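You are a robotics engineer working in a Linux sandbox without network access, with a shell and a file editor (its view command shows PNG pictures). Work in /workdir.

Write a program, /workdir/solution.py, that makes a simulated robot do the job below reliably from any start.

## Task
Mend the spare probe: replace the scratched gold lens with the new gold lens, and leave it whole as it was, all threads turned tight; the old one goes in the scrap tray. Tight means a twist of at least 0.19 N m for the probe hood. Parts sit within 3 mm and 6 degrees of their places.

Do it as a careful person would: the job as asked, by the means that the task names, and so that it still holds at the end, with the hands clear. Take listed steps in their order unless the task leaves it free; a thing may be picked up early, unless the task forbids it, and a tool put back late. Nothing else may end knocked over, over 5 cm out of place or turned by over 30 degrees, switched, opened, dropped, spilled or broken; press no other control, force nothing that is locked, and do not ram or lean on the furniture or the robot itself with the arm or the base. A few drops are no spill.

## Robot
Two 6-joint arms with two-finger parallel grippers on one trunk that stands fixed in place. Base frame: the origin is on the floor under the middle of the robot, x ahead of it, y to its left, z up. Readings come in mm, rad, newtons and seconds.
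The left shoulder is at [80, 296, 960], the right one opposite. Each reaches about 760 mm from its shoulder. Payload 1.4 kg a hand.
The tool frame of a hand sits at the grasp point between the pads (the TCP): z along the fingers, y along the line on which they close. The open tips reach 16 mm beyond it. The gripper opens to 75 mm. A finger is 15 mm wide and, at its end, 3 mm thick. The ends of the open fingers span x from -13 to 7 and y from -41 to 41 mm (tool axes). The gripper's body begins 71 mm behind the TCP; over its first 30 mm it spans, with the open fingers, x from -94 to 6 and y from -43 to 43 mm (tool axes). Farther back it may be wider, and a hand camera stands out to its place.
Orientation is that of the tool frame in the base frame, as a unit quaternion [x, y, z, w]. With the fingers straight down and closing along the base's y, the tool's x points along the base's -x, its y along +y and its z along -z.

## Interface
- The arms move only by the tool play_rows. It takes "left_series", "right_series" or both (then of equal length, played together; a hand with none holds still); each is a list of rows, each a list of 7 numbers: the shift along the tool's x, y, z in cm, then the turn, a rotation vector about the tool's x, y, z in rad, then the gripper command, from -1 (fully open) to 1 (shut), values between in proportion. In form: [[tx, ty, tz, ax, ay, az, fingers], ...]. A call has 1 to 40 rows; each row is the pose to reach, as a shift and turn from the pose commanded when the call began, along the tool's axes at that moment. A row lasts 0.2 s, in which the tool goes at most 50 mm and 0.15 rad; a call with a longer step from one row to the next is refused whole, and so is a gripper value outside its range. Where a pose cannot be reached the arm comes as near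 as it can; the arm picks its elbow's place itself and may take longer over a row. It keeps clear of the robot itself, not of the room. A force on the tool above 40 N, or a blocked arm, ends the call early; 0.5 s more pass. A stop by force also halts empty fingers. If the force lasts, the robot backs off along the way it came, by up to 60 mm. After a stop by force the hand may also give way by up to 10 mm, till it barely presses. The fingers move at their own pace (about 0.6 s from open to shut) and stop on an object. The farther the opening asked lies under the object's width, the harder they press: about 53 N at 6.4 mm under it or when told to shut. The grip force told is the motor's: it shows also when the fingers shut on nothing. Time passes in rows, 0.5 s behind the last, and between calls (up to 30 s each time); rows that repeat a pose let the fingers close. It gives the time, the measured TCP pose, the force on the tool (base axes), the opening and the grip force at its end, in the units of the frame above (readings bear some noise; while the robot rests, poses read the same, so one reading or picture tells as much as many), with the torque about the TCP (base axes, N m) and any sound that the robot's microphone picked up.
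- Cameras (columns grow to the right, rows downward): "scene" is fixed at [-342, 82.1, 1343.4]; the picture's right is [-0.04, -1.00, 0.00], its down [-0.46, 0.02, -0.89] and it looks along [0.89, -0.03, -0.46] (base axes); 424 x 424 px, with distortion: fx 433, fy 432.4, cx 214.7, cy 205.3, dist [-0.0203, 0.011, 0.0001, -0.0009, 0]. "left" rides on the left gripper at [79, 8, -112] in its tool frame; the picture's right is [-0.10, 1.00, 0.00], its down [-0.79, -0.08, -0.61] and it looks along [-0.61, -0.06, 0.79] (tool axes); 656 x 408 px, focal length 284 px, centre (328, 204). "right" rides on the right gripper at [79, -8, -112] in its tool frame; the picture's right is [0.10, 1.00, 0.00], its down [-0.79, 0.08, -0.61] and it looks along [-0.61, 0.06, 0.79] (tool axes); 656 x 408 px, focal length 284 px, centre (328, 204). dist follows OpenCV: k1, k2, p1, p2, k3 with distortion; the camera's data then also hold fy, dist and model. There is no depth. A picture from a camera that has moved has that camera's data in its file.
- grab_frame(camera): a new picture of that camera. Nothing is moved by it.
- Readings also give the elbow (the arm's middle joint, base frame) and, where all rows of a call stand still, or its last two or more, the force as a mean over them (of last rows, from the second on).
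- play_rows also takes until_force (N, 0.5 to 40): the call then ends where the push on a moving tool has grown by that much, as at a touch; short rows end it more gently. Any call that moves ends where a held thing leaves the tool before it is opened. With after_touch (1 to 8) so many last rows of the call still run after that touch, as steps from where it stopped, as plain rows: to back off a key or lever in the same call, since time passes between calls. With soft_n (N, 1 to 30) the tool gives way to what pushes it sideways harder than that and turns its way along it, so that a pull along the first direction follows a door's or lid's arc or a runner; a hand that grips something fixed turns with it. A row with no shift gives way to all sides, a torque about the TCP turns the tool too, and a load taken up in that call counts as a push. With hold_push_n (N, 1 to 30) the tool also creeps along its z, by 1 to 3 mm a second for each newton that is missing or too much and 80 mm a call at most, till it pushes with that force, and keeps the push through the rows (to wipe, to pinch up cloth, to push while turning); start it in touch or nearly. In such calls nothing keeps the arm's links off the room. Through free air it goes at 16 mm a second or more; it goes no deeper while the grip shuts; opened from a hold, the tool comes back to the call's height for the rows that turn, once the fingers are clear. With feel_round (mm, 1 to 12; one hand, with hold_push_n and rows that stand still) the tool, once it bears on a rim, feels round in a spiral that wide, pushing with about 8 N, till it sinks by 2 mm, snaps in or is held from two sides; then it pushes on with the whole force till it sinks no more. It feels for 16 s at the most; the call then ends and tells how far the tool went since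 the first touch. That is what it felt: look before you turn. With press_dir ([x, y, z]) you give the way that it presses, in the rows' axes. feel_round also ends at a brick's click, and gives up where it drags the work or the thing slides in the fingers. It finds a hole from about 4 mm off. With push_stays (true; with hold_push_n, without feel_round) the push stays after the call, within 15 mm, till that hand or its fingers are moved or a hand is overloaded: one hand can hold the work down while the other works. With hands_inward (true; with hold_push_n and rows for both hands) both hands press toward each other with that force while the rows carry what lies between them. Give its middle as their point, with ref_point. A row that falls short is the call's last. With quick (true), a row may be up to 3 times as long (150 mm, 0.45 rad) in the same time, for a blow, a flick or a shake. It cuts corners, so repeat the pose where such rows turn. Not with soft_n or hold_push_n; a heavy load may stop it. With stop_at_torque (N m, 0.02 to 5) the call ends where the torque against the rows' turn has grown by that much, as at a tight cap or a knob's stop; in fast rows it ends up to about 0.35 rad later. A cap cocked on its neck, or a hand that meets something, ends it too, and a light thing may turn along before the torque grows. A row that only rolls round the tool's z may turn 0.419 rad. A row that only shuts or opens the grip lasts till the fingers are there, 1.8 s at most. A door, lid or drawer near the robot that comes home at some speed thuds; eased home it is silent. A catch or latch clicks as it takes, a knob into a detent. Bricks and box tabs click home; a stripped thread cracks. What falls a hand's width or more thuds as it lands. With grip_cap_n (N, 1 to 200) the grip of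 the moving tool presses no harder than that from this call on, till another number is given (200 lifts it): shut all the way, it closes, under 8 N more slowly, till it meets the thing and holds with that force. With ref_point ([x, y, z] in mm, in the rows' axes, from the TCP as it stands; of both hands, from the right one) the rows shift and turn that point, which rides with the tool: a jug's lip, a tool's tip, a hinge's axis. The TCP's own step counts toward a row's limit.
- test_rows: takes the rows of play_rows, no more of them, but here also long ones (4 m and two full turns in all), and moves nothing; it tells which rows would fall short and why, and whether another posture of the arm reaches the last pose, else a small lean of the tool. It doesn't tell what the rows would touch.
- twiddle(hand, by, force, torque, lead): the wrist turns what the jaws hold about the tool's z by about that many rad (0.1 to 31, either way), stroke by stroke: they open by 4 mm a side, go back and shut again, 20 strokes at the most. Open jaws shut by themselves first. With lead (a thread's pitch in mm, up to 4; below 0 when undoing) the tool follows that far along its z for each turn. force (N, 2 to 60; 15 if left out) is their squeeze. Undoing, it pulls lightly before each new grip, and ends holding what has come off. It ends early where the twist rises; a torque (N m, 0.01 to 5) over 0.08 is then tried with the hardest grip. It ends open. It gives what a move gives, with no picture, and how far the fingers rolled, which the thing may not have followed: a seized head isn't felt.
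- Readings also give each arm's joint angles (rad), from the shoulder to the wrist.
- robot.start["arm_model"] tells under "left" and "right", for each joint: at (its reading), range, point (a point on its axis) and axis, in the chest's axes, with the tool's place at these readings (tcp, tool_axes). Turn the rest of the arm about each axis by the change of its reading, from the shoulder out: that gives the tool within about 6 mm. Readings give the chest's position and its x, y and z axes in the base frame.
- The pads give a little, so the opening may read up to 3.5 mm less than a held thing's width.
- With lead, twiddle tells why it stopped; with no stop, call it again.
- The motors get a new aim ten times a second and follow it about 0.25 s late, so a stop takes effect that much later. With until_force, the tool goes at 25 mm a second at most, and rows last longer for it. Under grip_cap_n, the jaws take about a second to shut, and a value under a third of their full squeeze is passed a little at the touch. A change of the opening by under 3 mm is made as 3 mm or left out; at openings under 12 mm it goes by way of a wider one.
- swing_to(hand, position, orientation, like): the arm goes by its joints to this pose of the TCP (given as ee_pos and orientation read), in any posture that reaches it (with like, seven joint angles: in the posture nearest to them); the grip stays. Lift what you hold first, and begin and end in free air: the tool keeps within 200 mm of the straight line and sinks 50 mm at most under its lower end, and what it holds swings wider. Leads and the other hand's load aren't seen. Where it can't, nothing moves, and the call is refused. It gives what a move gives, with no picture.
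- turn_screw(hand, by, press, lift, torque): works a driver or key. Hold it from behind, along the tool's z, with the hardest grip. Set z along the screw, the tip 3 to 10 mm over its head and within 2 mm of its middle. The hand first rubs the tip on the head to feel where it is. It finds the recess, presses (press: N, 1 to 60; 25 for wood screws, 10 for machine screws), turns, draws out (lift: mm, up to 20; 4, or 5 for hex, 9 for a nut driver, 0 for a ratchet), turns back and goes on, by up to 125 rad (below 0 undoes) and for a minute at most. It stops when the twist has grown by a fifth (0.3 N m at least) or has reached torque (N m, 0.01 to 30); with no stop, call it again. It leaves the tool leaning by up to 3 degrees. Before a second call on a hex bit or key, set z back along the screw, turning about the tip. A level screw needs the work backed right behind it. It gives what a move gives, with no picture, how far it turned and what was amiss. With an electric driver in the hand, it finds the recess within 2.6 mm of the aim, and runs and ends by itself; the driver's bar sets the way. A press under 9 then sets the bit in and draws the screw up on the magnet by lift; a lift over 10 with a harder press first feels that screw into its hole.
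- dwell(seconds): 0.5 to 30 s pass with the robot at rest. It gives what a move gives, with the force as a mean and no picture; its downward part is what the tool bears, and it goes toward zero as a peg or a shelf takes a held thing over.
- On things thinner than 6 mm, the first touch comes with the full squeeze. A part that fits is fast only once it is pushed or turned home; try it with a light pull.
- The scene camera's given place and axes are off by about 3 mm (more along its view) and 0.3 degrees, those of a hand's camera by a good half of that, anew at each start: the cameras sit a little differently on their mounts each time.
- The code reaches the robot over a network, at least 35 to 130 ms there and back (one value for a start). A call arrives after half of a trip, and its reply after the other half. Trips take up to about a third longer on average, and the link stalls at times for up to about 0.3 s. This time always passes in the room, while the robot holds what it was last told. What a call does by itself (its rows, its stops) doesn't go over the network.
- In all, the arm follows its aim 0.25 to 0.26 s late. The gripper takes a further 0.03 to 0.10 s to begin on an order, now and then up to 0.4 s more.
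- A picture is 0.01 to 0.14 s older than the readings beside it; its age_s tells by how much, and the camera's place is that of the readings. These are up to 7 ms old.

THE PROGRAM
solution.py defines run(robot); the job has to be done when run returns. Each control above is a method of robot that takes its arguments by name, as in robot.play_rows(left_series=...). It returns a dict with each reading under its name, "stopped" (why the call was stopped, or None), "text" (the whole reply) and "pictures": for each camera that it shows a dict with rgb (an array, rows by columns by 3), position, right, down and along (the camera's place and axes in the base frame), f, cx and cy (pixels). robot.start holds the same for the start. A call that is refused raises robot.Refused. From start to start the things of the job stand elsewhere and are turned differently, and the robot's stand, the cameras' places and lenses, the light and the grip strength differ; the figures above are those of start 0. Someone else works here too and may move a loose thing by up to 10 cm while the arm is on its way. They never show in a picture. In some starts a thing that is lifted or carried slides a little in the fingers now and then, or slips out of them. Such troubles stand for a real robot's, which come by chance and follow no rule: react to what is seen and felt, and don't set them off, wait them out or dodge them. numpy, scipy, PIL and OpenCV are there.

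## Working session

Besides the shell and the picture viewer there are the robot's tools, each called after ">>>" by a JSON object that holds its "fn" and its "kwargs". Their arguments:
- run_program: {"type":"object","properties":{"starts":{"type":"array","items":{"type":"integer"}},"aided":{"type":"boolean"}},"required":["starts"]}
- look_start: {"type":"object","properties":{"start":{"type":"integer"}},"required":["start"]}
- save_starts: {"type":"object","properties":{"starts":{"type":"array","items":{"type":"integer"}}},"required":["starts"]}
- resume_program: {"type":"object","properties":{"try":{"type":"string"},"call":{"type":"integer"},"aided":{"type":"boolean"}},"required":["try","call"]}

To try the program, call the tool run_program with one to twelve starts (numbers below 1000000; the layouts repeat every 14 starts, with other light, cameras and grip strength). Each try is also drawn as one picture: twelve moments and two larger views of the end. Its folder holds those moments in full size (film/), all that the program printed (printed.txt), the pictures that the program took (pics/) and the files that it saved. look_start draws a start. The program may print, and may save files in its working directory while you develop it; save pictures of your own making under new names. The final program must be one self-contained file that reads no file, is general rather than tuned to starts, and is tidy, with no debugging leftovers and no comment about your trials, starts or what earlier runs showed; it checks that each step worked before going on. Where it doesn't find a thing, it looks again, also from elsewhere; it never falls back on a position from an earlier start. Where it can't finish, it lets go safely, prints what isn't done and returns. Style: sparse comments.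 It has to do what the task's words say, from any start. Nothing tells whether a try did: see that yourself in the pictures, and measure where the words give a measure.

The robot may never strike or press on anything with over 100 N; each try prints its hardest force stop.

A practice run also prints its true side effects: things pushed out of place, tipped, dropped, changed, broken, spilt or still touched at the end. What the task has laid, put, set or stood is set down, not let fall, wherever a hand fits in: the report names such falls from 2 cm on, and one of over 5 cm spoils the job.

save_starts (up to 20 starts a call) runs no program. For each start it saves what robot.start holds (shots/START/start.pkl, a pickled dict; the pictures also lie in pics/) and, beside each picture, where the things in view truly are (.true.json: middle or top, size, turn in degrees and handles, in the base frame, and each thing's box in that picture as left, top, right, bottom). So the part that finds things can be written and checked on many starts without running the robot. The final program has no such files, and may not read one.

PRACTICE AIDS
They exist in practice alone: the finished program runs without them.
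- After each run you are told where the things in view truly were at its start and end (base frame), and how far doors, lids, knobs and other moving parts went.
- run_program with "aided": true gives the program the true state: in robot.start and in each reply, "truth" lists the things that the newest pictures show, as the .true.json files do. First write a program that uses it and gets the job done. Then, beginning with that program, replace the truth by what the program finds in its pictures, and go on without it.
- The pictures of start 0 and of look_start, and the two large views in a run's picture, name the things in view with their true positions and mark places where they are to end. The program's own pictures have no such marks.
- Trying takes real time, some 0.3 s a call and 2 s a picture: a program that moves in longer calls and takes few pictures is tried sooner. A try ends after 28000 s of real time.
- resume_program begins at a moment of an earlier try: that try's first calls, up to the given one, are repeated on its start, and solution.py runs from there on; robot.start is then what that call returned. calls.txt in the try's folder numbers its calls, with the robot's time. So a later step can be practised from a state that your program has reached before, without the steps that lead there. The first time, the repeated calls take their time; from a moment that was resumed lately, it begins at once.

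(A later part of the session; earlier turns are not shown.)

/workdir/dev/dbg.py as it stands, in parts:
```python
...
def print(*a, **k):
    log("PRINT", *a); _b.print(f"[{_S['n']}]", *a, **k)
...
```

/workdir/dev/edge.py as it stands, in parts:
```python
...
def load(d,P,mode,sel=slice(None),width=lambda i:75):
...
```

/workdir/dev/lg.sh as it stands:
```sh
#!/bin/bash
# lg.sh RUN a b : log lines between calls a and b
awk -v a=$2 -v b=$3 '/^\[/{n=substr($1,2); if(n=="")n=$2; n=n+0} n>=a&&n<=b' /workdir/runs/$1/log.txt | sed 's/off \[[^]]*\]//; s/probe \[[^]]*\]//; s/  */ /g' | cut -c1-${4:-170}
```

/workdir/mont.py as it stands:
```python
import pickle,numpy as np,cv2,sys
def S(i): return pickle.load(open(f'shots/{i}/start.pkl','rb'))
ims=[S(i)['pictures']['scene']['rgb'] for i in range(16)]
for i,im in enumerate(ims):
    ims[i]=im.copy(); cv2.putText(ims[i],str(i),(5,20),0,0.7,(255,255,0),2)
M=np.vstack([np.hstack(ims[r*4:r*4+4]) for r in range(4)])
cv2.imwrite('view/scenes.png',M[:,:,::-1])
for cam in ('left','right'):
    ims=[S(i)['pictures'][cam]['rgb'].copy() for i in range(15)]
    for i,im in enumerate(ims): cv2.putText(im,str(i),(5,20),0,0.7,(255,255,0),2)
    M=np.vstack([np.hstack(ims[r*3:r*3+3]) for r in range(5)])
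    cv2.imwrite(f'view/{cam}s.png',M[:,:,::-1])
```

```bash
cd /workdir; sed -n 451,900p src/p3_job.py
```

```text
            return merit - np.interp(depth, [-100, 0, 200], [0, 8, 68])
        return merit - np.clip(0.3 * depth, 0, np.inf if toppled(T) else 6)

    def best_pose(self, part, foot, hold):
        """The merit and pose of a part at a place, turned to suit the hand and, if it is laid flat, the next grip."""
        best = (-np.inf, None)
        for swing in SWINGS:
            merit = 12 - 3.8 * abs(swing)
            T = part.resting(foot, self.arm.chain.bearing(foot) + swing, landing(hold))
            if merit > best[0]:
                merit = min(merit, self.merit(part, T, hold))
            if merit > best[0] and toppled(part.settled(T)):
                merit = min(merit, first(self.best_grip(part, part.settled(T), True)))
            best = max(best, (merit, T), key=first)
        return best

    def best_grip(self, part, at, righting):
        """The merit, pose and hold of the best grip on a toppled part, among those that do or do not right it."""
        foot, (x, y, z) = part.foot(at), at[:3, 2]
        toward, tilt = np.arctan2(y, x), np.arctan2(np.hypot(x, y), z)
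        ways = [(toward + np.pi, -tilt), (toward, tilt)]
        if z <= -0.98:
            ways = [(self.arm.chain.bearing(foot) + swing, -tilt) for swing in SWINGS]
        best = (-np.inf, None, None)
        for (heading, tilt), pitch in itertools.product(ways, np.radians([14, 28, 42, -12, -38])):
            T, hold = part.resting(foot, heading, tilt), part.hold(tilt + pitch)
            if righting == (abs(landing(hold)) < max(0.3, abs(tilt) - 0.7)):
                best = max(best, (self.merit(part, T, hold), T, hold), key=first)
        return best

    def best_hold(self, part, feet):
        """The hold with which the hand best gets at an upright part in all these places, and its merit."""
        best = (-np.inf,)
        for lean in np.radians(np.arange(16, 49, 4)):
            if 12 - 12 * lean > best[0]:
                merit = min(self.best_pose(part, foot, part.hold(lean))[0] for foot in feet)
                best = max(best, (merit - 12 * lean, merit, part.hold(lean)), key=first)
        return best[1:]

    def scrap_spot(self):
        """The tray's middle, or a place in it nearer to the arm if that is far off."""
        middle, shoulder = self.tray[:2, 3], self.arm.chain.point[0, :2]
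        distance = norm(middle - shoulder)
        return np.r_[middle + (shoulder - middle) / distance * np.clip((distance - 590) / 2, 0, 12), TABLE + TRAY_FLOOR]

    def free_spot(self, part, hold=None):
        """The merit of the best place on the table that is out of the way of all that is still to do, and that place."""
        busy = []
        for other, foot in [(other, other.foot(other.at)) for other in self.loose(part)] + [(self.old, self.scrap_spot())]:
            usual = self.best_hold(other, [foot])[1]
            busy.append(apply(self.best_pose(other, foot, usual)[1] @ inv(usual), other.hand))
        edge = depth_in(cv2.morphologyEx(self.table, cv2.MORPH_CLOSE, np.ones((3, 3))))
        ranked = []
        for cell in map(tuple, np.argwhere(edge[::3, ::3] > part.radius + 14) * 3):
            foot = CELLS[cell]
            apart = self.clearance(foot[None], part)
            if apart > part.radius + 20 and clear_of(np.vstack(busy), foot, part.radius, TABLE + part.height) > 12:
                far = 0.15 * norm(foot - self.on_probe(0)) + 0.4 * max(0, self.arm.chain.distance(foot) - 490)
                ranked.append((min(apart, 75) + 0.7 * min(edge[cell], 60) - far, foot))
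        best, ranked = (-np.inf, None), sorted(ranked, key=first, reverse=True)
        for _, foot in ranked[:120:3] + ranked[120:600:12]:
            merit = first(self.best_hold(part, [foot]) if hold is None else self.best_pose(part, foot, hold))
            best = max(best, (merit, foot), key=first)
            if merit >= 6.5:
                break
        return best

    def parking_spot(self, part, hold=None):
        merit, foot = self.free_spot(part, hold)
        if merit < HOPELESS:
            raise Trouble(f"there is no room on the table for the {part.name}")
        return foot

    # ---- taking and putting

    def pick(self, part, T, hold):
        """Grips a part that is in pose T, and lifts it."""
        arm, on_probe = self.arm, self.near_probe(T)

        def aim(height, slack):
            nonlocal T
            view, least = self.look(on_probe), 0.43 if toppled(T) else 0.55  # the hand's shadow dims a toppled part's edges
            if part in self.stack:
                T = part.resting(self.seat(part), heading_of(T))
            elif (seen := self.refit(view, part, T, slack, least)) is not None:
                T = seen
            elif on_probe or self.in_sight(view.camera, part.foot(T), part):
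                raise Trouble(f"the {part.name} is not where it was")
            return raised(T @ inv(hold), height)

        self.missed.append(T @ inv(hold))
        arm.jaws(2 * part.radius + 26)
        self.travel(raised(T @ inv(hold), part.depth + 26 + 8 * toppled(T)))
        arm.settle(aim(part.depth + 18, 7), 2)
        arm.move(raised(T @ inv(hold), 10), 8)
        arm.glide(aim(0.5, 3), 4, 10)
        goal = aim(0, 3)
        if arm.tool[2, 3] > goal[2, 3] + 9:
            raise Trouble(f"the hand does not get down to the {part.name}")
        arm.settle(goal, 0.6)
        hold = inv(arm.tool) @ T
        hold[1, 3] = 0
        if not arm.clamp(2 * part.radius, 25):
            raise Trouble(f"the fingers missed the {part.name}")
        start, part.put, self.missed = arm.tool, False, []
        if on_probe and not arm.glide(raised(start, 9), 3, 14):
            if part is self.hood:
                self.turns = THREAD - 0.5
            raise Trouble(f"the {part.name} does not come off")
        self.held, self.hold, self.from_probe = part, hold, on_probe
        self.forget(part)
        if on_probe and part is self.hood:
            arm.glide(raised(start, 66), 7, 12)
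        else:
            arm.move(raised(start, 25), 6)
        if not self.look(on_probe).hold_seen and not toppled(T):
            raise Trouble(f"the {part.name} is not seen in the fingers")

    def take(self, part, target):
        """Picks up an upright part so that the hand also gets to the target with it."""
        foot = self.seat(part) if part in self.stack else part.foot(part.at)
        merit, hold = self.best_hold(part, [foot, target])
        if merit < HOPELESS:
            raise Trouble(f"the hand cannot get at the {part.name}")
        self.pick(part, self.best_pose(part, foot, hold)[1], hold)

    def carrying(self, T, above=0.0):
        return raised(T @ inv(self.hold), above)

    def held_height(self):
        return (self.arm.tool @ self.hold)[2, 3]

    def release(self):
        arm, part = self.arm, self.held
        arm.relax()
        part.at, part.put, self.held = part.settled(arm.tool @ self.hold), True, None
        arm.jaws(2 * part.radius + 16)
        arm.back_off(part.depth + 20)

    def lower(self, T, beyond, step, enough, pushes):
        """Lets the held part down to pose T and beyond till it bears on something; tells how far it stays above T."""
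        for push in pushes:
            if self.held_height() > T[2, 3] + enough:
                self.arm.glide(self.carrying(T, -beyond), step, push)
        log("lowered", (self.arm.tool @ self.hold - T)[:3, 3])
        return self.held_height() - T[2, 3]

    def set_down(self, foot, anyhow=False):
        arm, part, scrap = self.arm, self.held, self.in_tray(foot)
        T = self.best_pose(part, foot, self.hold)[1]
        self.travel(self.carrying(T, 50 if scrap else 35))
        tray_seen = self.notice(self.look(False))
        if scrap:
            if not tray_seen or norm(self.scrap_spot() - foot) > 25:
                raise Trouble("the tray is not where it was")
            T = pose(self.scrap_spot() - foot) @ T
            arm.settle(self.carrying(T, 35), 3, 3)
        elif self.clearance(foot[None]) < part.radius + 10:
            raise Trouble(f"the place for the {part.name} is taken")
        arm.move(self.carrying(T, 14), 8)
        above = self.lower(T, 18, 3, 5, (4.5, 7, 9))
        if above > 10 and part.colour and self.stack and self.from_probe and not anyhow:
            part.depth -= 2
            self.insert()
            raise Trouble(f"the {part.name} met something too early, maybe with a second ring under it, and was put back")
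        if above < -15 or above > 10 and not anyhow:
            raise Trouble(f"the {part.name} does not come to rest at the table's height")
        self.release()
        part.at[2, 3] = part.settled(T)[2, 3]
        part.at = self.refit(self.look(False), part, part.at)
        if part.at is None:
            raise Trouble(f"the {part.name} is not as it was put")

    def over_seat(self, above, heading, aside=0):
        return self.carrying(self.held.resting(self.seat(self.held) + aside, heading), above)

    def line_up(self, above, heading, within, aside=0):
        """Brings the held part to that height over its seat on the probe, by sight."""
        for _ in range(4):
            if not self.look().hold_seen:
                raise Trouble(f"the {self.held.name} is not seen in the fingers")
            goal = self.over_seat(above, heading, aside)
            miss = gap(goal, self.arm.tool)
            log("line_up", -miss[:3], np.degrees(-miss[3:]))
            if abs(miss[2]) > 3:
                self.arm.glide(goal, 3 if miss[2] > -15 else 6)
            elif norm(miss[:2]) < within and miss[2] < 1.2:
                return
            self.arm.settle(goal, 0.7 * within)

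    def insert(self):
        """Lowers the held part into its place on the probe; where it meets the rim, it tries again a little aside."""
        part = self.held
        heading = heading_of(self.best_pose(part, self.seat(part), self.hold)[1])
        self.travel(self.over_seat(72 if part is self.hood else 26, heading))
        if part is self.hood:
            self.line_up(59, heading, 1.2)
        for k in range(8):
            aside = 0.75 * np.sqrt(k) * turn(UP * 2.4 * k)[0]
            self.line_up(14 if part is self.hood else 8, heading, 0.6, aside)
            if self.lower(part.resting(self.seat(part) + aside, heading), 4, 2, 1.8, (4.5, 7)) < 3.5:
                break
        else:
            raise Trouble(f"the {part.name} does not go in")
        self.release()
        self.stack, part.at = self.stack + [part], None
        if not self.check_probe(self.look(), part) or part not in self.stack:
            raise Trouble(f"the {part.name} does not sit in its place")

    # ---- the hood's thread

    def stroke_ends(self):
        top = self.on_probe(HOOD_TOP)
        bearing = self.arm.chain.bearing(top)
        for swing in np.radians(np.arange(90, 20, -10)):
            if all(self.arm.room(self.hood.grasp(top, bearing + s)) > 0.08 for s in (-swing, swing)):
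                return bearing - swing, bearing + swing
        raise Trouble("the hood is out of reach")

    def at_hood(self, heading, above=0.0):
        return self.hood.grasp(self.on_probe(self.seat_height(self.hood) + above), heading)

    def revolve(self, start, end, above=0.0):
        headings = np.linspace(start, end, 2 + int(abs(end - start) / 0.1))[1:]
        self.arm.follow([self.at_hood(heading, above) for heading in headings])

    def reach_hood(self):
        arm, heading = self.arm, np.mean(self.stroke_ends())
        arm.jaws(70)
        self.travel(self.at_hood(heading, 64))
        arm.settle(self.at_hood(heading, 52), 2)
        arm.move(self.at_hood(heading, 2), 8)
        self.look()
        return heading

    def leave_hood(self, heading):
        self.revolve(heading, np.mean(self.stroke_ends()))
        self.arm.move(raised(self.arm.tool, 60), 8)

    def grip_hood(self, start, heading, look):
        self.revolve(start, heading)
        if look:
            self.look()
        self.arm.settle(self.at_hood(heading), 1.2, 4)
        if not self.arm.clamp(2 * self.hood.radius, 35):
            raise Trouble("the fingers missed the hood")

    def loosen_grip(self):
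        self.arm.relax()
        self.arm.jaws(64)

    def unscrew(self):
        low, high = self.stroke_ends()
        heading = self.reach_hood()
        while self.turns < THREAD + 0.4:
            self.grip_hood(heading, low, heading != high)
            self.turns += (high - low) / (2 * np.pi)
            self.revolve(low, high)
            self.loosen_grip()
            heading = high
        self.leave_hood(heading)

    def tighten(self, hood):
        """Turns the hood down, in ever shorter steps, till the twist tells that it is tight."""
        arm, (low, high) = self.arm, self.stroke_ends()
        heading, tight = self.reach_hood(), False
        while self.turns > -1.6 and not tight:
            self.grip_hood(heading, high, self.turns == THREAD)
            heading = high
            while heading > low + 0.01 and not tight:
                step = min(heading - low, 0.025 if arm.twist > 0.3 else np.clip(np.pi * (self.turns - 0.1), 0.08, 0.8))
                self.turns -= step / (2 * np.pi)
                self.revolve(heading, heading - step, -0.7)
                heading, tight = heading - step, arm.twist > TIGHT
                log("screw", self.turns, heading, arm.twist, arm.width)
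            self.loosen_grip()
        self.leave_hood(heading)
        if not tight or self.turns > 0.7:
            raise Trouble("the hood jams in its thread" if tight else "the hood does not get tight")
        self.turns = 0.0
        score, d = hood.fit(self.look(), hood.resting(self.seat(hood)), spread_of([1, 1, 2], [2, 2, 0.1]), 4)
        log("down", score, d[:3], np.degrees(d[3:5]))
        if score < 0.55 or d[2] > 2.5:
            raise Trouble("the hood is not seen to be down")
        self.tight = True

    # ---- the steps

    def move_right_arm_aside(self):
        start = self.right
        if start[1, 3] > -220:
            d = gap(pose([start[0, 3], -260, start[2, 3]], start[:3, :3]), start)
            reply = self.robot.play_rows(right_series=[row(start, nudged(start, d * k / 12), -1) for k in range(1, 13)])
            self.right = read_pose(reply, "right")

    def park(self, part):
        if part is self.hood and part in self.stack and self.turns < THREAD:
            self.unscrew()
        spot = self.parking_spot(part)
        self.take(part, spot)
        self.set_down(spot)

    def read_stack(self, uppermost):
        """Tells the order of the rings on the probe by the colours of their flanks."""
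        top = self.on_probe(self.seat_height(uppermost))
        for swing in (0, 0.5, -0.5):
            self.travel(self.old.grasp(top + 45 * UP, self.arm.chain.bearing(top) + swing))
            view = self.look()
            toward = np.arctan2(*(view.camera[:3, 3] - top)[1::-1])
            flank = 15 * np.array([turn(UP * (toward + a))[:, 0] for a in np.linspace(-0.7, 0.7, 9)])
            levels = [view.project(self.on_probe(SEAT + RING_STEP * (k + 0.5)) + flank) for k in range(len(self.stack))]
            shares = {part: [view.pick(view.colour(part.colour), level).mean() for level in levels] for part in self.stack}
            log("stack", list(shares.values()))
            orders = itertools.permutations(self.stack)
            order = max(orders, key=lambda order: sum(shares[part][k] for k, part in enumerate(order)))
            if all(shares[part][k] > 0.4 or part is self.old for k, part in enumerate(order)):
                self.stack, self.stack_read = list(order), True
                self.wanted[:len(order)] = [self.new if part is self.old else part for part in order]
                return
        raise Trouble("the rings on the probe cannot be told apart")

    def scrap(self, part):
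        self.take(part, self.scrap_spot())
        self.set_down(self.scrap_spot())

    def scrapped(self):
        """Whether the old lens is in the tray. If it fell in and is easy to get at, it is still to be set down."""
        old = self.old
        return self.old_in_tray() and (old.put or toppled(old.at) or first(self.best_hold(old, [old.foot(old.at)])) < 3)

    def fit(self, part):
        if part is self.hood:
            self.turns = THREAD
        self.take(part, self.seat(part))
        self.insert()

    def stand_up(self, part):
        """Gives a toppled part a quarter turn; where the hand cannot pitch so far, it is only laid another way."""
        best = (HOPELESS, None)
        for righting in (True, False):
            merit, T, hold = self.best_grip(part, part.at, righting)
            if best[0] < 3 and merit > best[0] + 1:
                room, spot = self.free_spot(part, hold)
                log("way True" if righting else "way relay", merit, room, spot, np.degrees(np.arctan2(-hold[0, 2], -hold[2, 2])))
                best = max(best, (min(merit, room) - 2 * (not righting), (T, hold, spot)), key=first)
        if best[1] is None:
            raise Trouble(f"the hand cannot get at the toppled {part.name}")
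        T, hold, spot = best[1]
        self.pick(part, T, hold)
        self.set_down(spot)

    def let_go(self):
        """Frees the hand and lifts it clear; what it carries is set down on the table."""
        arm = self.arm
        if self.held and arm.load:
            if self.near_probe(arm.tool @ self.hold):
                clear = TABLE + self.seat_height(self.held) + 1.6 * self.held.depth
                arm.glide(raised(arm.tool, max(1, clear - self.held_height())), 6, 12)
            return self.set_down(self.parking_spot(self.held, self.hold), anyhow=True)
        self.held = None
        arm.relax()
        if arm.width > 5:
            arm.jaws(min(75, arm.width + 18))
        arm.back_off(55)

    def recover(self, part):
        """After a mishap: frees the hand, and finds the part (with the old lens, the tray too) anew."""
        near = self.arm.tool[:3, 3]
        self.let_go()
        self.locate(part, near if part.at is None else part.at[:3, 3])
        if part is self.old and not any(self.notice(view) for view in self.look_around()):
            raise Trouble("the tray was not found")
        self.doubt = None

    def next_step(self):
        """The step that is due as things stand and the part that it is about, or None when all is done."""
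        if self.doubt:
            return self.recover, self.doubt
        for part in self.loose():
            if self.near_probe(part.at):
                return self.park, part
            if toppled(part.at) and not (part is self.old and self.scrapped()):
                return self.stand_up, part
        if self.stack and not self.stack_read:
            return self.park if self.hood in self.stack else self.read_stack, self.stack[-1]
        if self.stack != self.wanted[:len(self.stack)]:
            return self.scrap if self.stack[-1] is self.old else self.park, self.stack[-1]
        if not self.scrapped():
            return self.scrap, self.old
        if self.stack != self.wanted:
            return self.fit, self.wanted[len(self.stack)]
        if not self.tight:
            return self.tighten if self.turns == THREAD else self.park, self.hood

    def work(self):
        self.move_right_arm_aside()
        self.survey()
        begun, failures = collections.Counter(), 0
        while step := self.next_step():
            action, part = step
            begun[step] += 1
            if begun[step] > 8 or failures > 3:
                raise Trouble("the same step keeps failing")
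            try:
                action(part)
                failures = 0
            except Trouble as trouble:
                print(f"Mishap: {trouble}.")
                self.doubt, failures = part, failures + 1

    def withdraw(self):
        for _ in range(3):
            try:
                if not self.tight:
                    self.let_go()
                return self.travel(next(self.lookouts()))
            except Trouble as trouble:
                print(f"Mishap: {trouble}.")

    def not_done(self):
        left = [f"the {part.name} is not on the probe" for part in self.parts if part not in self.stack + [self.old]]
        if not self.old_in_tray():
            left.append("the scratched lens is not in the tray")
        return left + ["the hood is not checked as tight"]


def run(robot):
    job = Job(robot)
    try:
        job.work()
    except (Trouble, robot.Refused) as trouble:
        print(f"Stopped: {trouble}. Not done: {'; '.join(job.not_done())}.")
    job.withdraw()
```

```bash
cd /workdir; python3 dev/final_views.py 043; for s in 300 310; do echo == $s; cat runs/043_start$s/printed.txt; ls runs/043_start$s runs/043_start$s/film; ls runs/043_start$s/pics | wc -l; wc -l runs/043_start$s/calls.txt; done
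```

```text
== 300
Mishap: it slipped out of the fingers.
Mishap: the scratched lens was not found.
Mishap: the scratched lens was not found.
Mishap: the scratched lens was not found.
Stopped: the same step keeps failing. Not done: the blue ring is not on the probe; the red ring is not on the probe; the hood is not on the probe; the new lens is not on the probe; the scratched lens is not in the tray; the hood is not checked as tight.
runs/043_start300:
calls.txt
film
film.png
pics
printed.txt
solution.py

runs/043_start300/film:
00_0s.png
01_30s.png
02_62s.png
03_101s.png
04_137s.png
05_172s.png
06_215s.png
07_271s.png
08_337s.png
09_419s.png
10_520s.png
11_622s.png
136
333 runs/043_start300/calls.txt
== 310
Mishap: it slipped out of the fingers.
Mishap: stopped in row 5 (left hand): the arm was blocked; the commanded pose is now the measured one.
Mishap: stopped in row 5 (left hand): the force on the tool passed its limit at 40 N (the readings are from after the stop); the commanded pose is now the measured one.
Mishap: stopped in row 27 (left hand): the force on the tool passed its limit at 40 N (the readings are from after the stop); the commanded pose is now the measured one.
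Stopped: the same step keeps failing. Not done: the blue ring is not on the probe; the red ring is not on the probe; the hood is not on the probe; the new lens is not on the probe; the scratched lens is not in the tray; the hood is not checked as tight.
runs/043_start310:
calls.txt
film
film.png
pics
printed.txt
solution.py

runs/043_start310/film:
00_0s.png
01_36s.png
02_70s.png
03_125s.png
04_164s.png
05_237s.png
06_294s.png
07_408s.png
08_515s.png
09_720s.png
10_845s.png
11_949s.png
214
462 runs/043_start310/calls.txt
```

View /workdir/view/m.png

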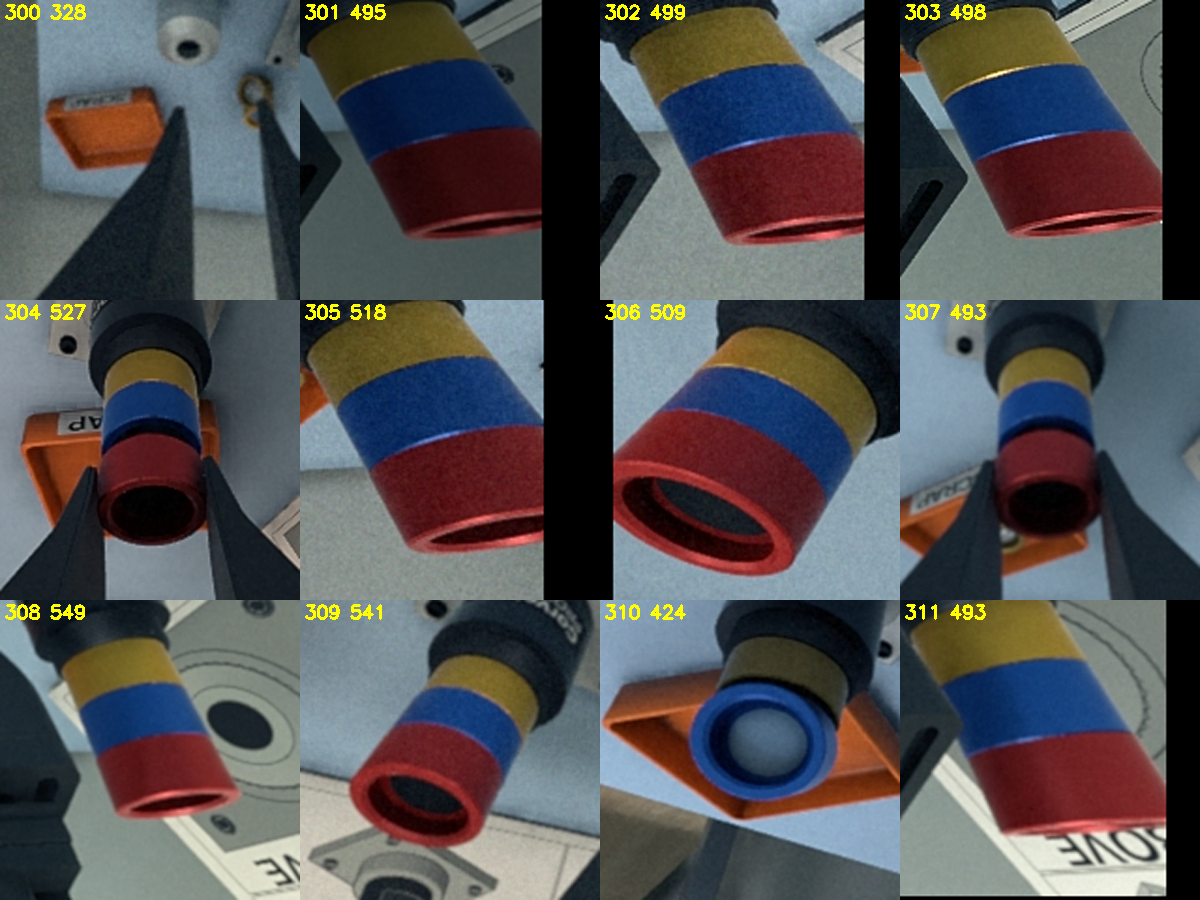

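View /workdir/runs/043_start300/film.png

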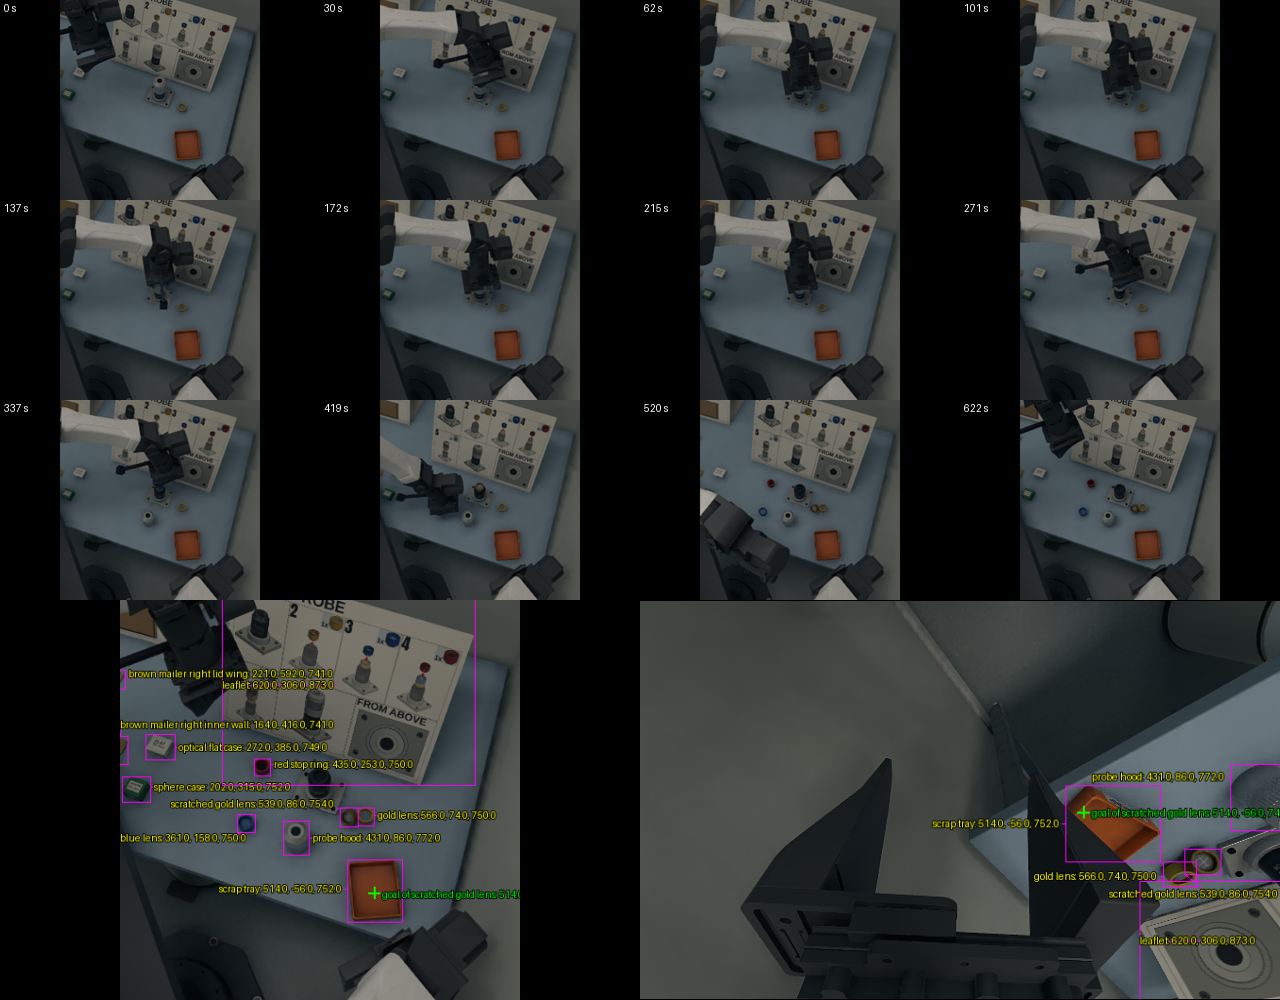

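View /workdir/runs/043_start310/film.png

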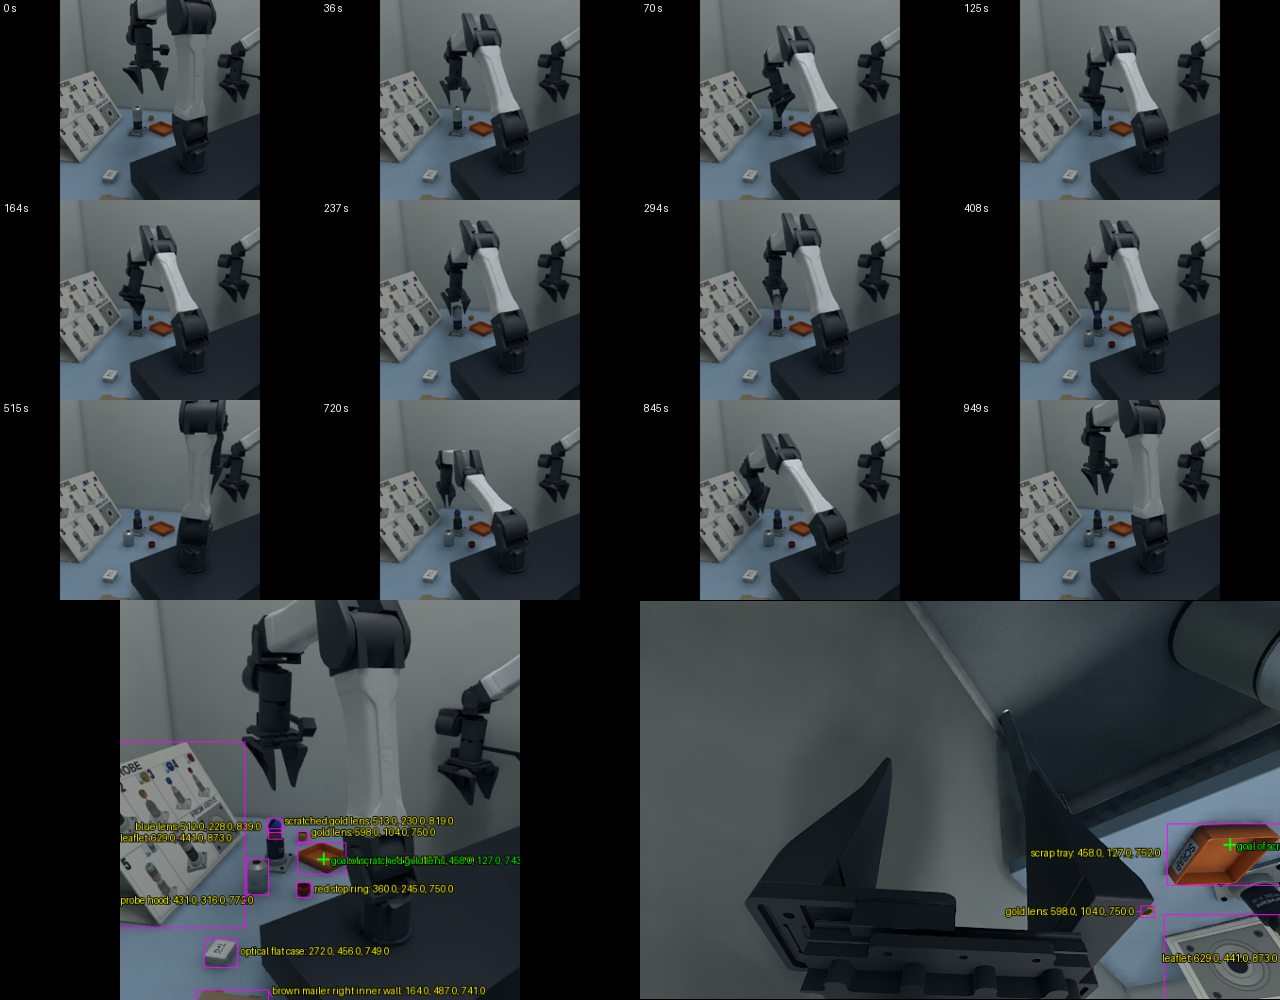

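```bash
cd /workdir; tail -75 runs/043_start310/calls.txt | cut -c1-200; ls runs/043_start310/pics | tail -40 | tr '\n' ' '; cat dev/dbg.py; cat dev/lib.py; cat dev/sub.py; cat dev/ev.sh
```

```text
388 785.5 s play_rows
389 787.1 s play_rows
390 789.0 s play_rows
391 791.0 s dwell
392 792.0 s play_rows
393 793.0 s play_rows
394 796.0 s play_rows
395 796.0 s grab_frame
396 797.2 s play_rows
397 802.2 s play_rows
398 802.3 s grab_frame
399 805.2 s play_rows
400 805.3 s grab_frame
401 806.2 s play_rows
402 811.8 s play_rows
403 811.9 s grab_frame
404 815.0 s play_rows
405 815.0 s grab_frame
406 819.8 s play_rows
407 819.9 s grab_frame
408 826.8 s play_rows
409 826.9 s grab_frame
410 827.8 s play_rows
411 834.5 s play_rows
412 834.5 s grab_frame
413 839.2 s play_rows
414 839.3 s grab_frame
415 845.0 s play_rows
416 845.1 s grab_frame
417 850.4 s play_rows
418 850.5 s grab_frame
419 851.4 s play_rows
420 856.4 s play_rows
421 856.4 s grab_frame
422 860.3 s play_rows
423 860.4 s grab_frame
424 865.9 s play_rows
425 866.0 s grab_frame
426 868.1 s play_rows
427 869.7 s play_rows
428 871.3 s play_rows
429 878.5 s play_rows
430 878.5 s grab_frame
431 881.2 s play_rows
432 881.3 s grab_frame
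433 882.3 s play_rows
434 888.8 s play_rows
435 888.9 s grab_frame
436 891.9 s play_rows
437 892.0 s grab_frame
438 896.7 s play_rows
439 896.8 s grab_frame
440 902.9 s play_rows
441 903.0 s grab_frame
442 905.8 s play_rows
443 905.8 s grab_frame
444 906.7 s play_rows
445 912.4 s play_rows
446 914.4 s play_rows
447 914.4 s grab_frame
448 916.5 s play_rows
449 918.0 s play_rows
450 922.4 s play_rows
451 924.2 s play_rows
452 924.2 s grab_frame
453 926.6 s play_rows
454 928.2 s play_rows
455 929.8 s play_rows
456 931.3 s play_rows
457 937.1 s play_rows
458 939.2 s dwell
459 940.2 s play_rows
460 941.1 s play_rows
461 943.9 s play_rows
462 948.5 s play_rows
451_left.json 451_left.png 453_left.json 453_left.png 455_left.json 455_left.png 457_left.json 457_left.png 460_left.json 460_left.png 462_left.json 462_left.png 465_left.json 465_left.png 467_left.json 467_left.png 470_left.json 470_left.png 472_left.json 472_left.png 474_left.json 474_left.png 479_left.json 479_left.png 481_left.json 481_left.png 484_left.json 484_left.png 487_left.json 487_left.png 489_left.json 489_left.png 491_left.json 491_left.png 493_left.json 493_left.png 497_left.json 497_left.png 502_left.json 502_left.png 

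# ======================= DEBUG HOOKS
import sys as _sys, time as _time, traceback as _tb, pickle as _pk, builtins as _b
np.set_printoptions(precision=1, suppress=True, linewidth=200)
_S = {"t": 0, "n": 0, "truth": [], "fits": [], "pic": 0}
_LOG = []
def log(*a):
    _LOG.append(" ".join(str(x) for x in [f"[{_S['n']:4d} {_S['t']:6.1f}]", *[round(float(x), 2) if isinstance(x, (float, np.floating)) else x for x in a]]))
def print(*a, **k):
    log("PRINT", *a); _b.print(f"[{_S['n']}]", *a, **k)
class _Robot:
    def __init__(s, r): s._r = r; s.start = r.start; s.Refused = r.Refused
    def __getattr__(s, n):
        f = getattr(s._r, n)
        def g(**k):
            _S["n"] += 1
            rep = f(**k)
            _S["t"] = rep.get("t", _S["t"]) or _S["t"]
            if n == "grab_frame": _S["truth"] = rep.get("truth") or []; _S["pic"] += 1
            else: _S["rep"] = rep
            if rep.get("stopped") or "out of reach" in rep.get("text", ""): log("STOP", n, rep.get("stopped"), "|", rep["text"][:420].replace("\n", " "))
            return rep
        return g
def truth(name):
    T = _S["truth"]
    T = T.get("things", []) if isinstance(T, dict) else T
    for t in T:
        if t["name"] == name and "centre" in t: return t
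def _wrap(cls, name, after=None):
    f = getattr(cls, name)
    def g(self, *a, **k):
        if after is None: log(">>", name, *[getattr(x, "name", x) for x in a])
        r = f(self, *a, **k)
        if after: after(self, r, *a, **k)
        return r
    setattr(cls, name, g)
def _after_fit(view, r, shape, T, *a, **k):
    view.__dict__.setdefault("fits", []).append((shape, inv(view.camera) @ nudged(T, r[1]), r[0]))
_wrap(View, "fit", _after_fit)
_VIEWS = []
_KEPT = []
def _flush(keep):
    while len(_VIEWS) > keep:
        n, v = _VIEWS.pop(0)
        _KEPT.append((n, v.camera, [(sh is RING, C, sc) for sh, C, sc in v.__dict__.get("fits", [])], v.open.copy()))
        im = cv2.resize(np.clip(v.rgb[..., ::-1] * 1.5, 0, 255).astype(np.uint8), None, fx=2, fy=2, interpolation=cv2.INTER_CUBIC)
        op, v.open = v.open, np.ones_like(v.open)
        for shape, C, sc in v.__dict__.get("fits", [])[:12]:
            for x, y in v.outline(shape, v.camera @ C)[1]:
                cv2.circle(im, (int(round(2 * x + .5)), int(round(2 * y + .5))), 1, (0, 255, 0) if sc > .55 else (0, 0, 255), -1)
        v.open = op
        cv2.drawContours(im, cv2.findContours(cv2.resize(op, None, fx=2, fy=2, interpolation=0), cv2.RETR_LIST, cv2.CHAIN_APPROX_NONE)[0], -1, (255, 128, 0), 1)
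        cv2.imwrite(f"v{n:04d}.jpg", im, [cv2.IMWRITE_JPEG_QUALITY, 80])
def _after_look(job, view, *a, **k):
    _flush(8)
    _VIEWS.append((_S["n"], view))
    s = [f"{f[2]:.2f}" for f in view.__dict__.get("fits", [])]
    extra = []
    if job.held:
        H = job.arm.tool @ job.hold
        extra += ["held", H[:3, 3] - job.on_probe(0), "lean", H[:2, 2] * 57.3, "hold", job.hold[:3, 3], round(np.degrees(np.arctan2(-job.hold[0, 2], -job.hold[2, 2])), 1)]
    for n in ("probe hood", "red stop ring", "blue lens", "scratched gold lens", "gold lens", "scrap tray"):
        t = truth(n)
        if t: extra += [f"\n        T {n}: {t['centre']} z{t.get('foot_top_z')} tilt {t.get('tilt')} yaw {t.get('yaw')}"] if _S.get(n) != t["centre"] + [t.get("tilt")] else []; _S[n] = t["centre"] + [t.get("tilt")]
    log("look", _S["pic"], s, "probe", job.eye.x[:2], "off", job.arm.error * 1000, *extra)
_wrap(Job, "look", _after_look)
_wrap(Job, "refit", lambda j, r, v, p, near, *a, **k: log("refit", p.name, round(v.fits[-1][2], 2), "col", round(v.share(p.colour, apply(v.camera @ v.fits[-1][1], p.hull)), 2) if p.colour else "", near[:3, 3], r if r is None else (r[:3, 3], r[:3, 2])))
_wrap(Job, "spot_tray", lambda j, r, v: log("tray", r[0], r[1] is not None and (r[1][:2, 3], round(np.degrees(np.arctan2(r[1][1, 0], r[1][0, 0]))))))
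_wrap(Job, "free_spot", lambda j, r, p, *a: log("spot", p.name, r))
_wrap(Job, "best_hold", lambda j, r, p, t: len(t) > 1 and log("pitch", p.name, r[0], np.degrees(np.arctan2(-r[1][0, 2], -r[1][2, 2]))))
_wrap(Job, "candidates", lambda j, r, v, p, near: log("cands", p.name, *r))
_wrap(Job, "identify", lambda j, r, p, f: log("identified", p.name, f, r if r is None else (r[:3, 3], r[:3, 2])))
for _n in ("survey", "unscrew", "take", "set_down", "insert", "tighten", "release", "let_go", "locate", "stand_up"): _wrap(Job, _n)
_PLAYS = []
_play = Arm.play
def _p(self, aims, **k):
    a0, q0 = self.aim.copy(), self.q.copy()
    try: _play(self, aims, **k)
    finally:
        rep = _S["rep"]
        fr = _sys._getframe(1); who = []
        while fr and len(who) < 4: who.append(fr.f_code.co_name); fr = fr.f_back
        _PLAYS.append(dict(n=_S["n"], a0=a0, q0=q0, aims=np.array(aims), q=self.q.copy(), who=who, held=bool(_S["job"].held), width=self.width, tool=self.tool[:3, 3],
                       F=rep["left_ft_force"], M=rep["left_ft_torque"], lead=self.lead.copy(), qr=np.array(rep["left_joint angles"])[JOINTS]))
Arm.play = _p
def _save(job):
    _pk.dump(_PLAYS, open("plays.pkl", "wb"))
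    open("log.txt", "w").write("\n".join(_LOG) + "\n")
    _flush(0); _pk.dump(_KEPT, open("views.pkl", "wb"))
    m = cv2.cvtColor(cv2.resize(job.table * 120 + np.uint8(40) * (job.unseen > 0), None, fx=4, fy=4, interpolation=0), cv2.COLOR_GRAY2BGR)
    P = lambda p: tuple(int(c) for c in (np.array(p[:2]) - MAP_CORNER)[::-1])
    cv2.circle(m, P(job.eye.x), 27, (255, 255, 255), 2)
    for p in job.parts:
        if p.at is not None: cv2.circle(m, P(p.at[:3, 3]), int(p.radius), (0, 255, 255), 2)
    if job.tray is not None: cv2.polylines(m, [np.array([P(x) for x in apply(job.tray, [[50, 42, 0], [-50, 42, 0], [-50, -42, 0], [50, -42, 0]])])], True, (0, 128, 255), 2)
    cv2.imwrite("map.png", m[::-1, ::-1])
_run = run
_init = Job.__init__
def _i(self, r): _S["job"] = self; _init(self, r)
Job.__init__ = _i
def run(robot):
    try: _run(_Robot(robot))
    except Exception: _b.print(_tb.format_exc()[-900:]); log(_tb.format_exc())
    log("end cpu", _time.process_time())
    _save(_S["job"])
import pickle,glob,json,sys,os
def log(*a): pass
exec(open('/workdir/src/p1_arm.py').read()); exec(open('/workdir/src/p2_eye.py').read()); exec(open('/workdir/src/p3_job.py').read())
np.set_printoptions(precision=2,suppress=True,linewidth=200)
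def load_views(run):
    V=pickle.load(open(f'{run}/views.pkl','rb'))
    pics=sorted(glob.glob(f'{run}/pics/*_left.png'))[1:]
    out=[]
    for (n,cam,fits,op),f in zip(V,pics):
        v=View.__new__(View); rgb=cv2.imread(f)[...,::-1]
        v.rgb=cv2.GaussianBlur(rgb.astype(np.float32),(0,0),0.6); j=json.load(open(f[:-4]+'.json')) if os.path.exists(f[:-4]+'.json') else {}
        v.f=j.get('f',284.); v.centre=np.array([j.get('cx',328.),j.get('cy',204.)]); v.camera=cam; v.open=op
        v.frame=cv2.erode(np.ones(rgb.shape[:2],np.uint8),np.ones((7,7)),borderValue=0); v.fits=fits; v.n=n; v.file=f
        out.append(v)
    return out
def sub(f,a,b):
    s=open(f).read(); assert s.count(a)==1,(f,a,s.count(a)); open(f,'w').write(s.replace(a,b))
J='/workdir/src/p3_job.py'; Y='/workdir/src/p2_eye.py'; A='/workdir/src/p1_arm.py'
#!/bin/bash
# ev.sh RUN [a b]: main events
/workdir/dev/lg.sh $1 ${2:-0} ${3:-9999} 150 | grep "PRINT\|>> stand\|>> take\|identified\|\] way\|DROP\|Error\|STOP" | grep -v "\] pitch"| sed 's/array//g' | cut -c1-120
```

```bash
cd /workdir; python3 - <<'E'
import json,glob,numpy as np
fs=sorted(glob.glob('runs/043_start310/pics/*_left.json'))
for f in fs[36:]:
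    j=json.load(open(f)); print(f[-13:-10], np.round(j['position']), np.round(j['along'],2), {k:v for k,v in j.items() if k not in('position','along','right','down','f','cx','cy')} if f==fs[36] else '')
E
grep -n dwell runs/043_start310/calls.txt; grep grab runs/043_start310/calls.txt | awk '{print $1}' | tr '\n' ' '
```

```text
283 [486. 274. 921.] [ 0.86 -0.14 -0.5 ] {'age_s': 0.034}
285 [510. 181. 923.] [ 0.72  0.47 -0.51] 
288 [534. 350. 924.] [ 0.54 -0.66 -0.52] 
290 [ 344.  132. 1064.] [ 0.72 -0.51 -0.47] 
293 [474. 277. 918.] [ 0.86 -0.13 -0.5 ] 
295 [536. 151. 925.] [ 0.45  0.71 -0.54] 
297 [516. 354. 922.] [ 0.53 -0.66 -0.53] 
301 [ 160.  155. 1094.] [ 0.37 -0.69 -0.62] 
303 [ 210.  209. 1094.] [ 0.58 -0.48 -0.66] 
306 [496. 254. 922.] [ 0.85 -0.17 -0.49] 
308 [480. 135. 899.] [ 0.79  0.5  -0.36] 
312 [518. 361. 901.] [ 0.54 -0.76 -0.36] 
316 [ 229.  111. 1102.] [ 0.61  0.34 -0.71] 
318 [ 274.  205. 1128.] [ 0.17  0.31 -0.94] 
322 [479. 296. 919.] [ 0.74 -0.43 -0.52] 
326 [524. 130. 921.] [ 0.47  0.69 -0.56] 
334 [568. 351. 920.] [ 0.17 -0.81 -0.56] 
339 [ 341.  246. 1082.] [ 0.82 -0.24 -0.52] 
343 [565. 126. 930.] [ 0.09  0.68 -0.73] 
351 [610. 299. 936.] [-0.23 -0.64 -0.73] 
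358 [ 622.  298. 1030.] [-0.05 -0.68 -0.73] 
361 [ 274.  302. 1095.] [ 0.8  -0.1  -0.59] 
363 [ 237.  228. 1079.] [ 0.77 -0.4  -0.49] 
366 [506. 247. 933.] [ 0.89 -0.19 -0.41] 
369 [480. 130. 905.] [ 0.81  0.48 -0.34] 
372 [529. 354. 920.] [ 0.56 -0.77 -0.3 ] 
374 [ 210.  148. 1090.] [ 0.5  -0.63 -0.6 ] 
377 [495. 271. 937.] [ 0.89 -0.15 -0.44] 
379 [512. 180. 945.] [ 0.74  0.46 -0.5 ] 
381 [548. 348. 944.] [ 0.59 -0.67 -0.45] 
383 [ 328.  139. 1074.] [ 0.7  -0.52 -0.48] 
387 [474. 278. 937.] [ 0.89 -0.14 -0.44] 
389 [530. 150. 949.] [ 0.47  0.7  -0.54] 
392 [516. 351. 925.] [ 0.54 -0.67 -0.5 ] 
397 [ 153.  163. 1091.] [ 0.38 -0.68 -0.62] 
399 [ 201.  215. 1094.] [ 0.6  -0.48 -0.65] 
403 [503. 253. 933.] [ 0.87 -0.17 -0.46] 
405 [484. 134. 908.] [ 0.8   0.5  -0.35] 
407 [531. 362. 915.] [ 0.57 -0.75 -0.32] 
409 [ 220.  117. 1104.] [ 0.63  0.34 -0.7 ] 
411 [ 263.  206. 1129.] [ 0.19  0.3  -0.93] 
415 [484. 296. 927.] [ 0.75 -0.43 -0.5 ] 
418 [525. 130. 918.] [ 0.45  0.69 -0.56] 
424 [573. 351. 928.] [ 0.17 -0.82 -0.55] 
430 [ 340.  249. 1073.] [ 0.81 -0.24 -0.53] 
434 [559. 125. 929.] [ 0.06  0.68 -0.73] 
442 [ 588.  123. 1037.] [ 0.33  0.65 -0.68] 
446 [ 266.  300. 1094.] [ 0.76 -0.08 -0.64] 
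448 [ 234.  226. 1076.] [ 0.76 -0.39 -0.51] 
451 [510. 246. 930.] [ 0.89 -0.18 -0.42] 
453 [484. 132. 898.] [ 0.79  0.5  -0.34] 
455 [525. 358. 901.] [ 0.55 -0.76 -0.35] 
457 [ 213.  145. 1082.] [ 0.51 -0.6  -0.62] 
460 [516. 312. 932.] [ 0.81 -0.4  -0.44] 
462 [546. 110. 921.] [ 0.49  0.8  -0.36] 
465 [513. 384. 901.] [ 0.59 -0.73 -0.35] 
467 [ 339.  134. 1061.] [ 0.72 -0.51 -0.47] 
470 [480. 276. 931.] [ 0.88 -0.13 -0.45] 
472 [541. 152. 935.] [ 0.46  0.71 -0.53] 
474 [517. 352. 919.] [ 0.54 -0.66 -0.52] 
479 [ 154.  158. 1084.] [ 0.39 -0.66 -0.64] 
481 [ 206.  209. 1093.] [ 0.6  -0.47 -0.65] 
484 [517. 256. 929.] [ 0.89 -0.17 -0.42] 
487 [488. 138. 899.] [ 0.79  0.51 -0.35] 
489 [534. 364. 908.] [ 0.58 -0.75 -0.32] 
491 [ 225.  114. 1096.] [ 0.62  0.37 -0.7 ] 
493 [ 267.  207. 1124.] [ 0.18  0.29 -0.94] 
497 [482. 296. 920.] [ 0.75 -0.43 -0.51] 
502 [526. 132. 914.] [ 0.46  0.69 -0.56] 
217:217 417.1 s dwell
311:311 622.7 s dwell
391:391 791.0 s dwell
458:458 939.2 s dwell
3 5 7 9 12 15 19 24 26 99 105 111 135 139 151 155 158 162 167 177 181 194 198 204 206 215 220 223 225 228 230 233 235 239 242 245 247 249 251 254 256 258 261 263 266 268 272 275 277 281 285 292 297 301 308 315 318 320 323 325 328 330 333 335 337 339 342 344 347 352 354 357 359 361 363 365 369 372 377 383 387 395 398 400 403 405 407 409 412 414 416 418 421 423 425 430 432 435 437 439 441 443 447 452 
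```

```bash
cd /workdir; P=runs/043_start310/pics; ls $P/*_left.png | sed -n '22,40p' | tr '\n' ' '; python3 dev/mont.py $P/334_left.png $P/339_left.png $P/343_left.png $P/351_left.png $P/358_left.png $P/424_left.png $P/434_left.png $P/442_left.png $P/502_left.png -c 3 -s 0.65 -g 1.3
```

```text
runs/043_start310/pics/214_left.png runs/043_start310/pics/228_left.png runs/043_start310/pics/233_left.png runs/043_start310/pics/239_left.png runs/043_start310/pics/241_left.png runs/043_start310/pics/251_left.png runs/043_start310/pics/256_left.png runs/043_start310/pics/259_left.png runs/043_start310/pics/262_left.png runs/043_start310/pics/265_left.png runs/043_start310/pics/267_left.png runs/043_start310/pics/270_left.png runs/043_start310/pics/272_left.png runs/043_start310/pics/277_left.png runs/043_start310/pics/280_left.png runs/043_start310/pics/283_left.png runs/043_start310/pics/285_left.png runs/043_start310/pics/288_left.png runs/043_start310/pics/290_left.png 
```

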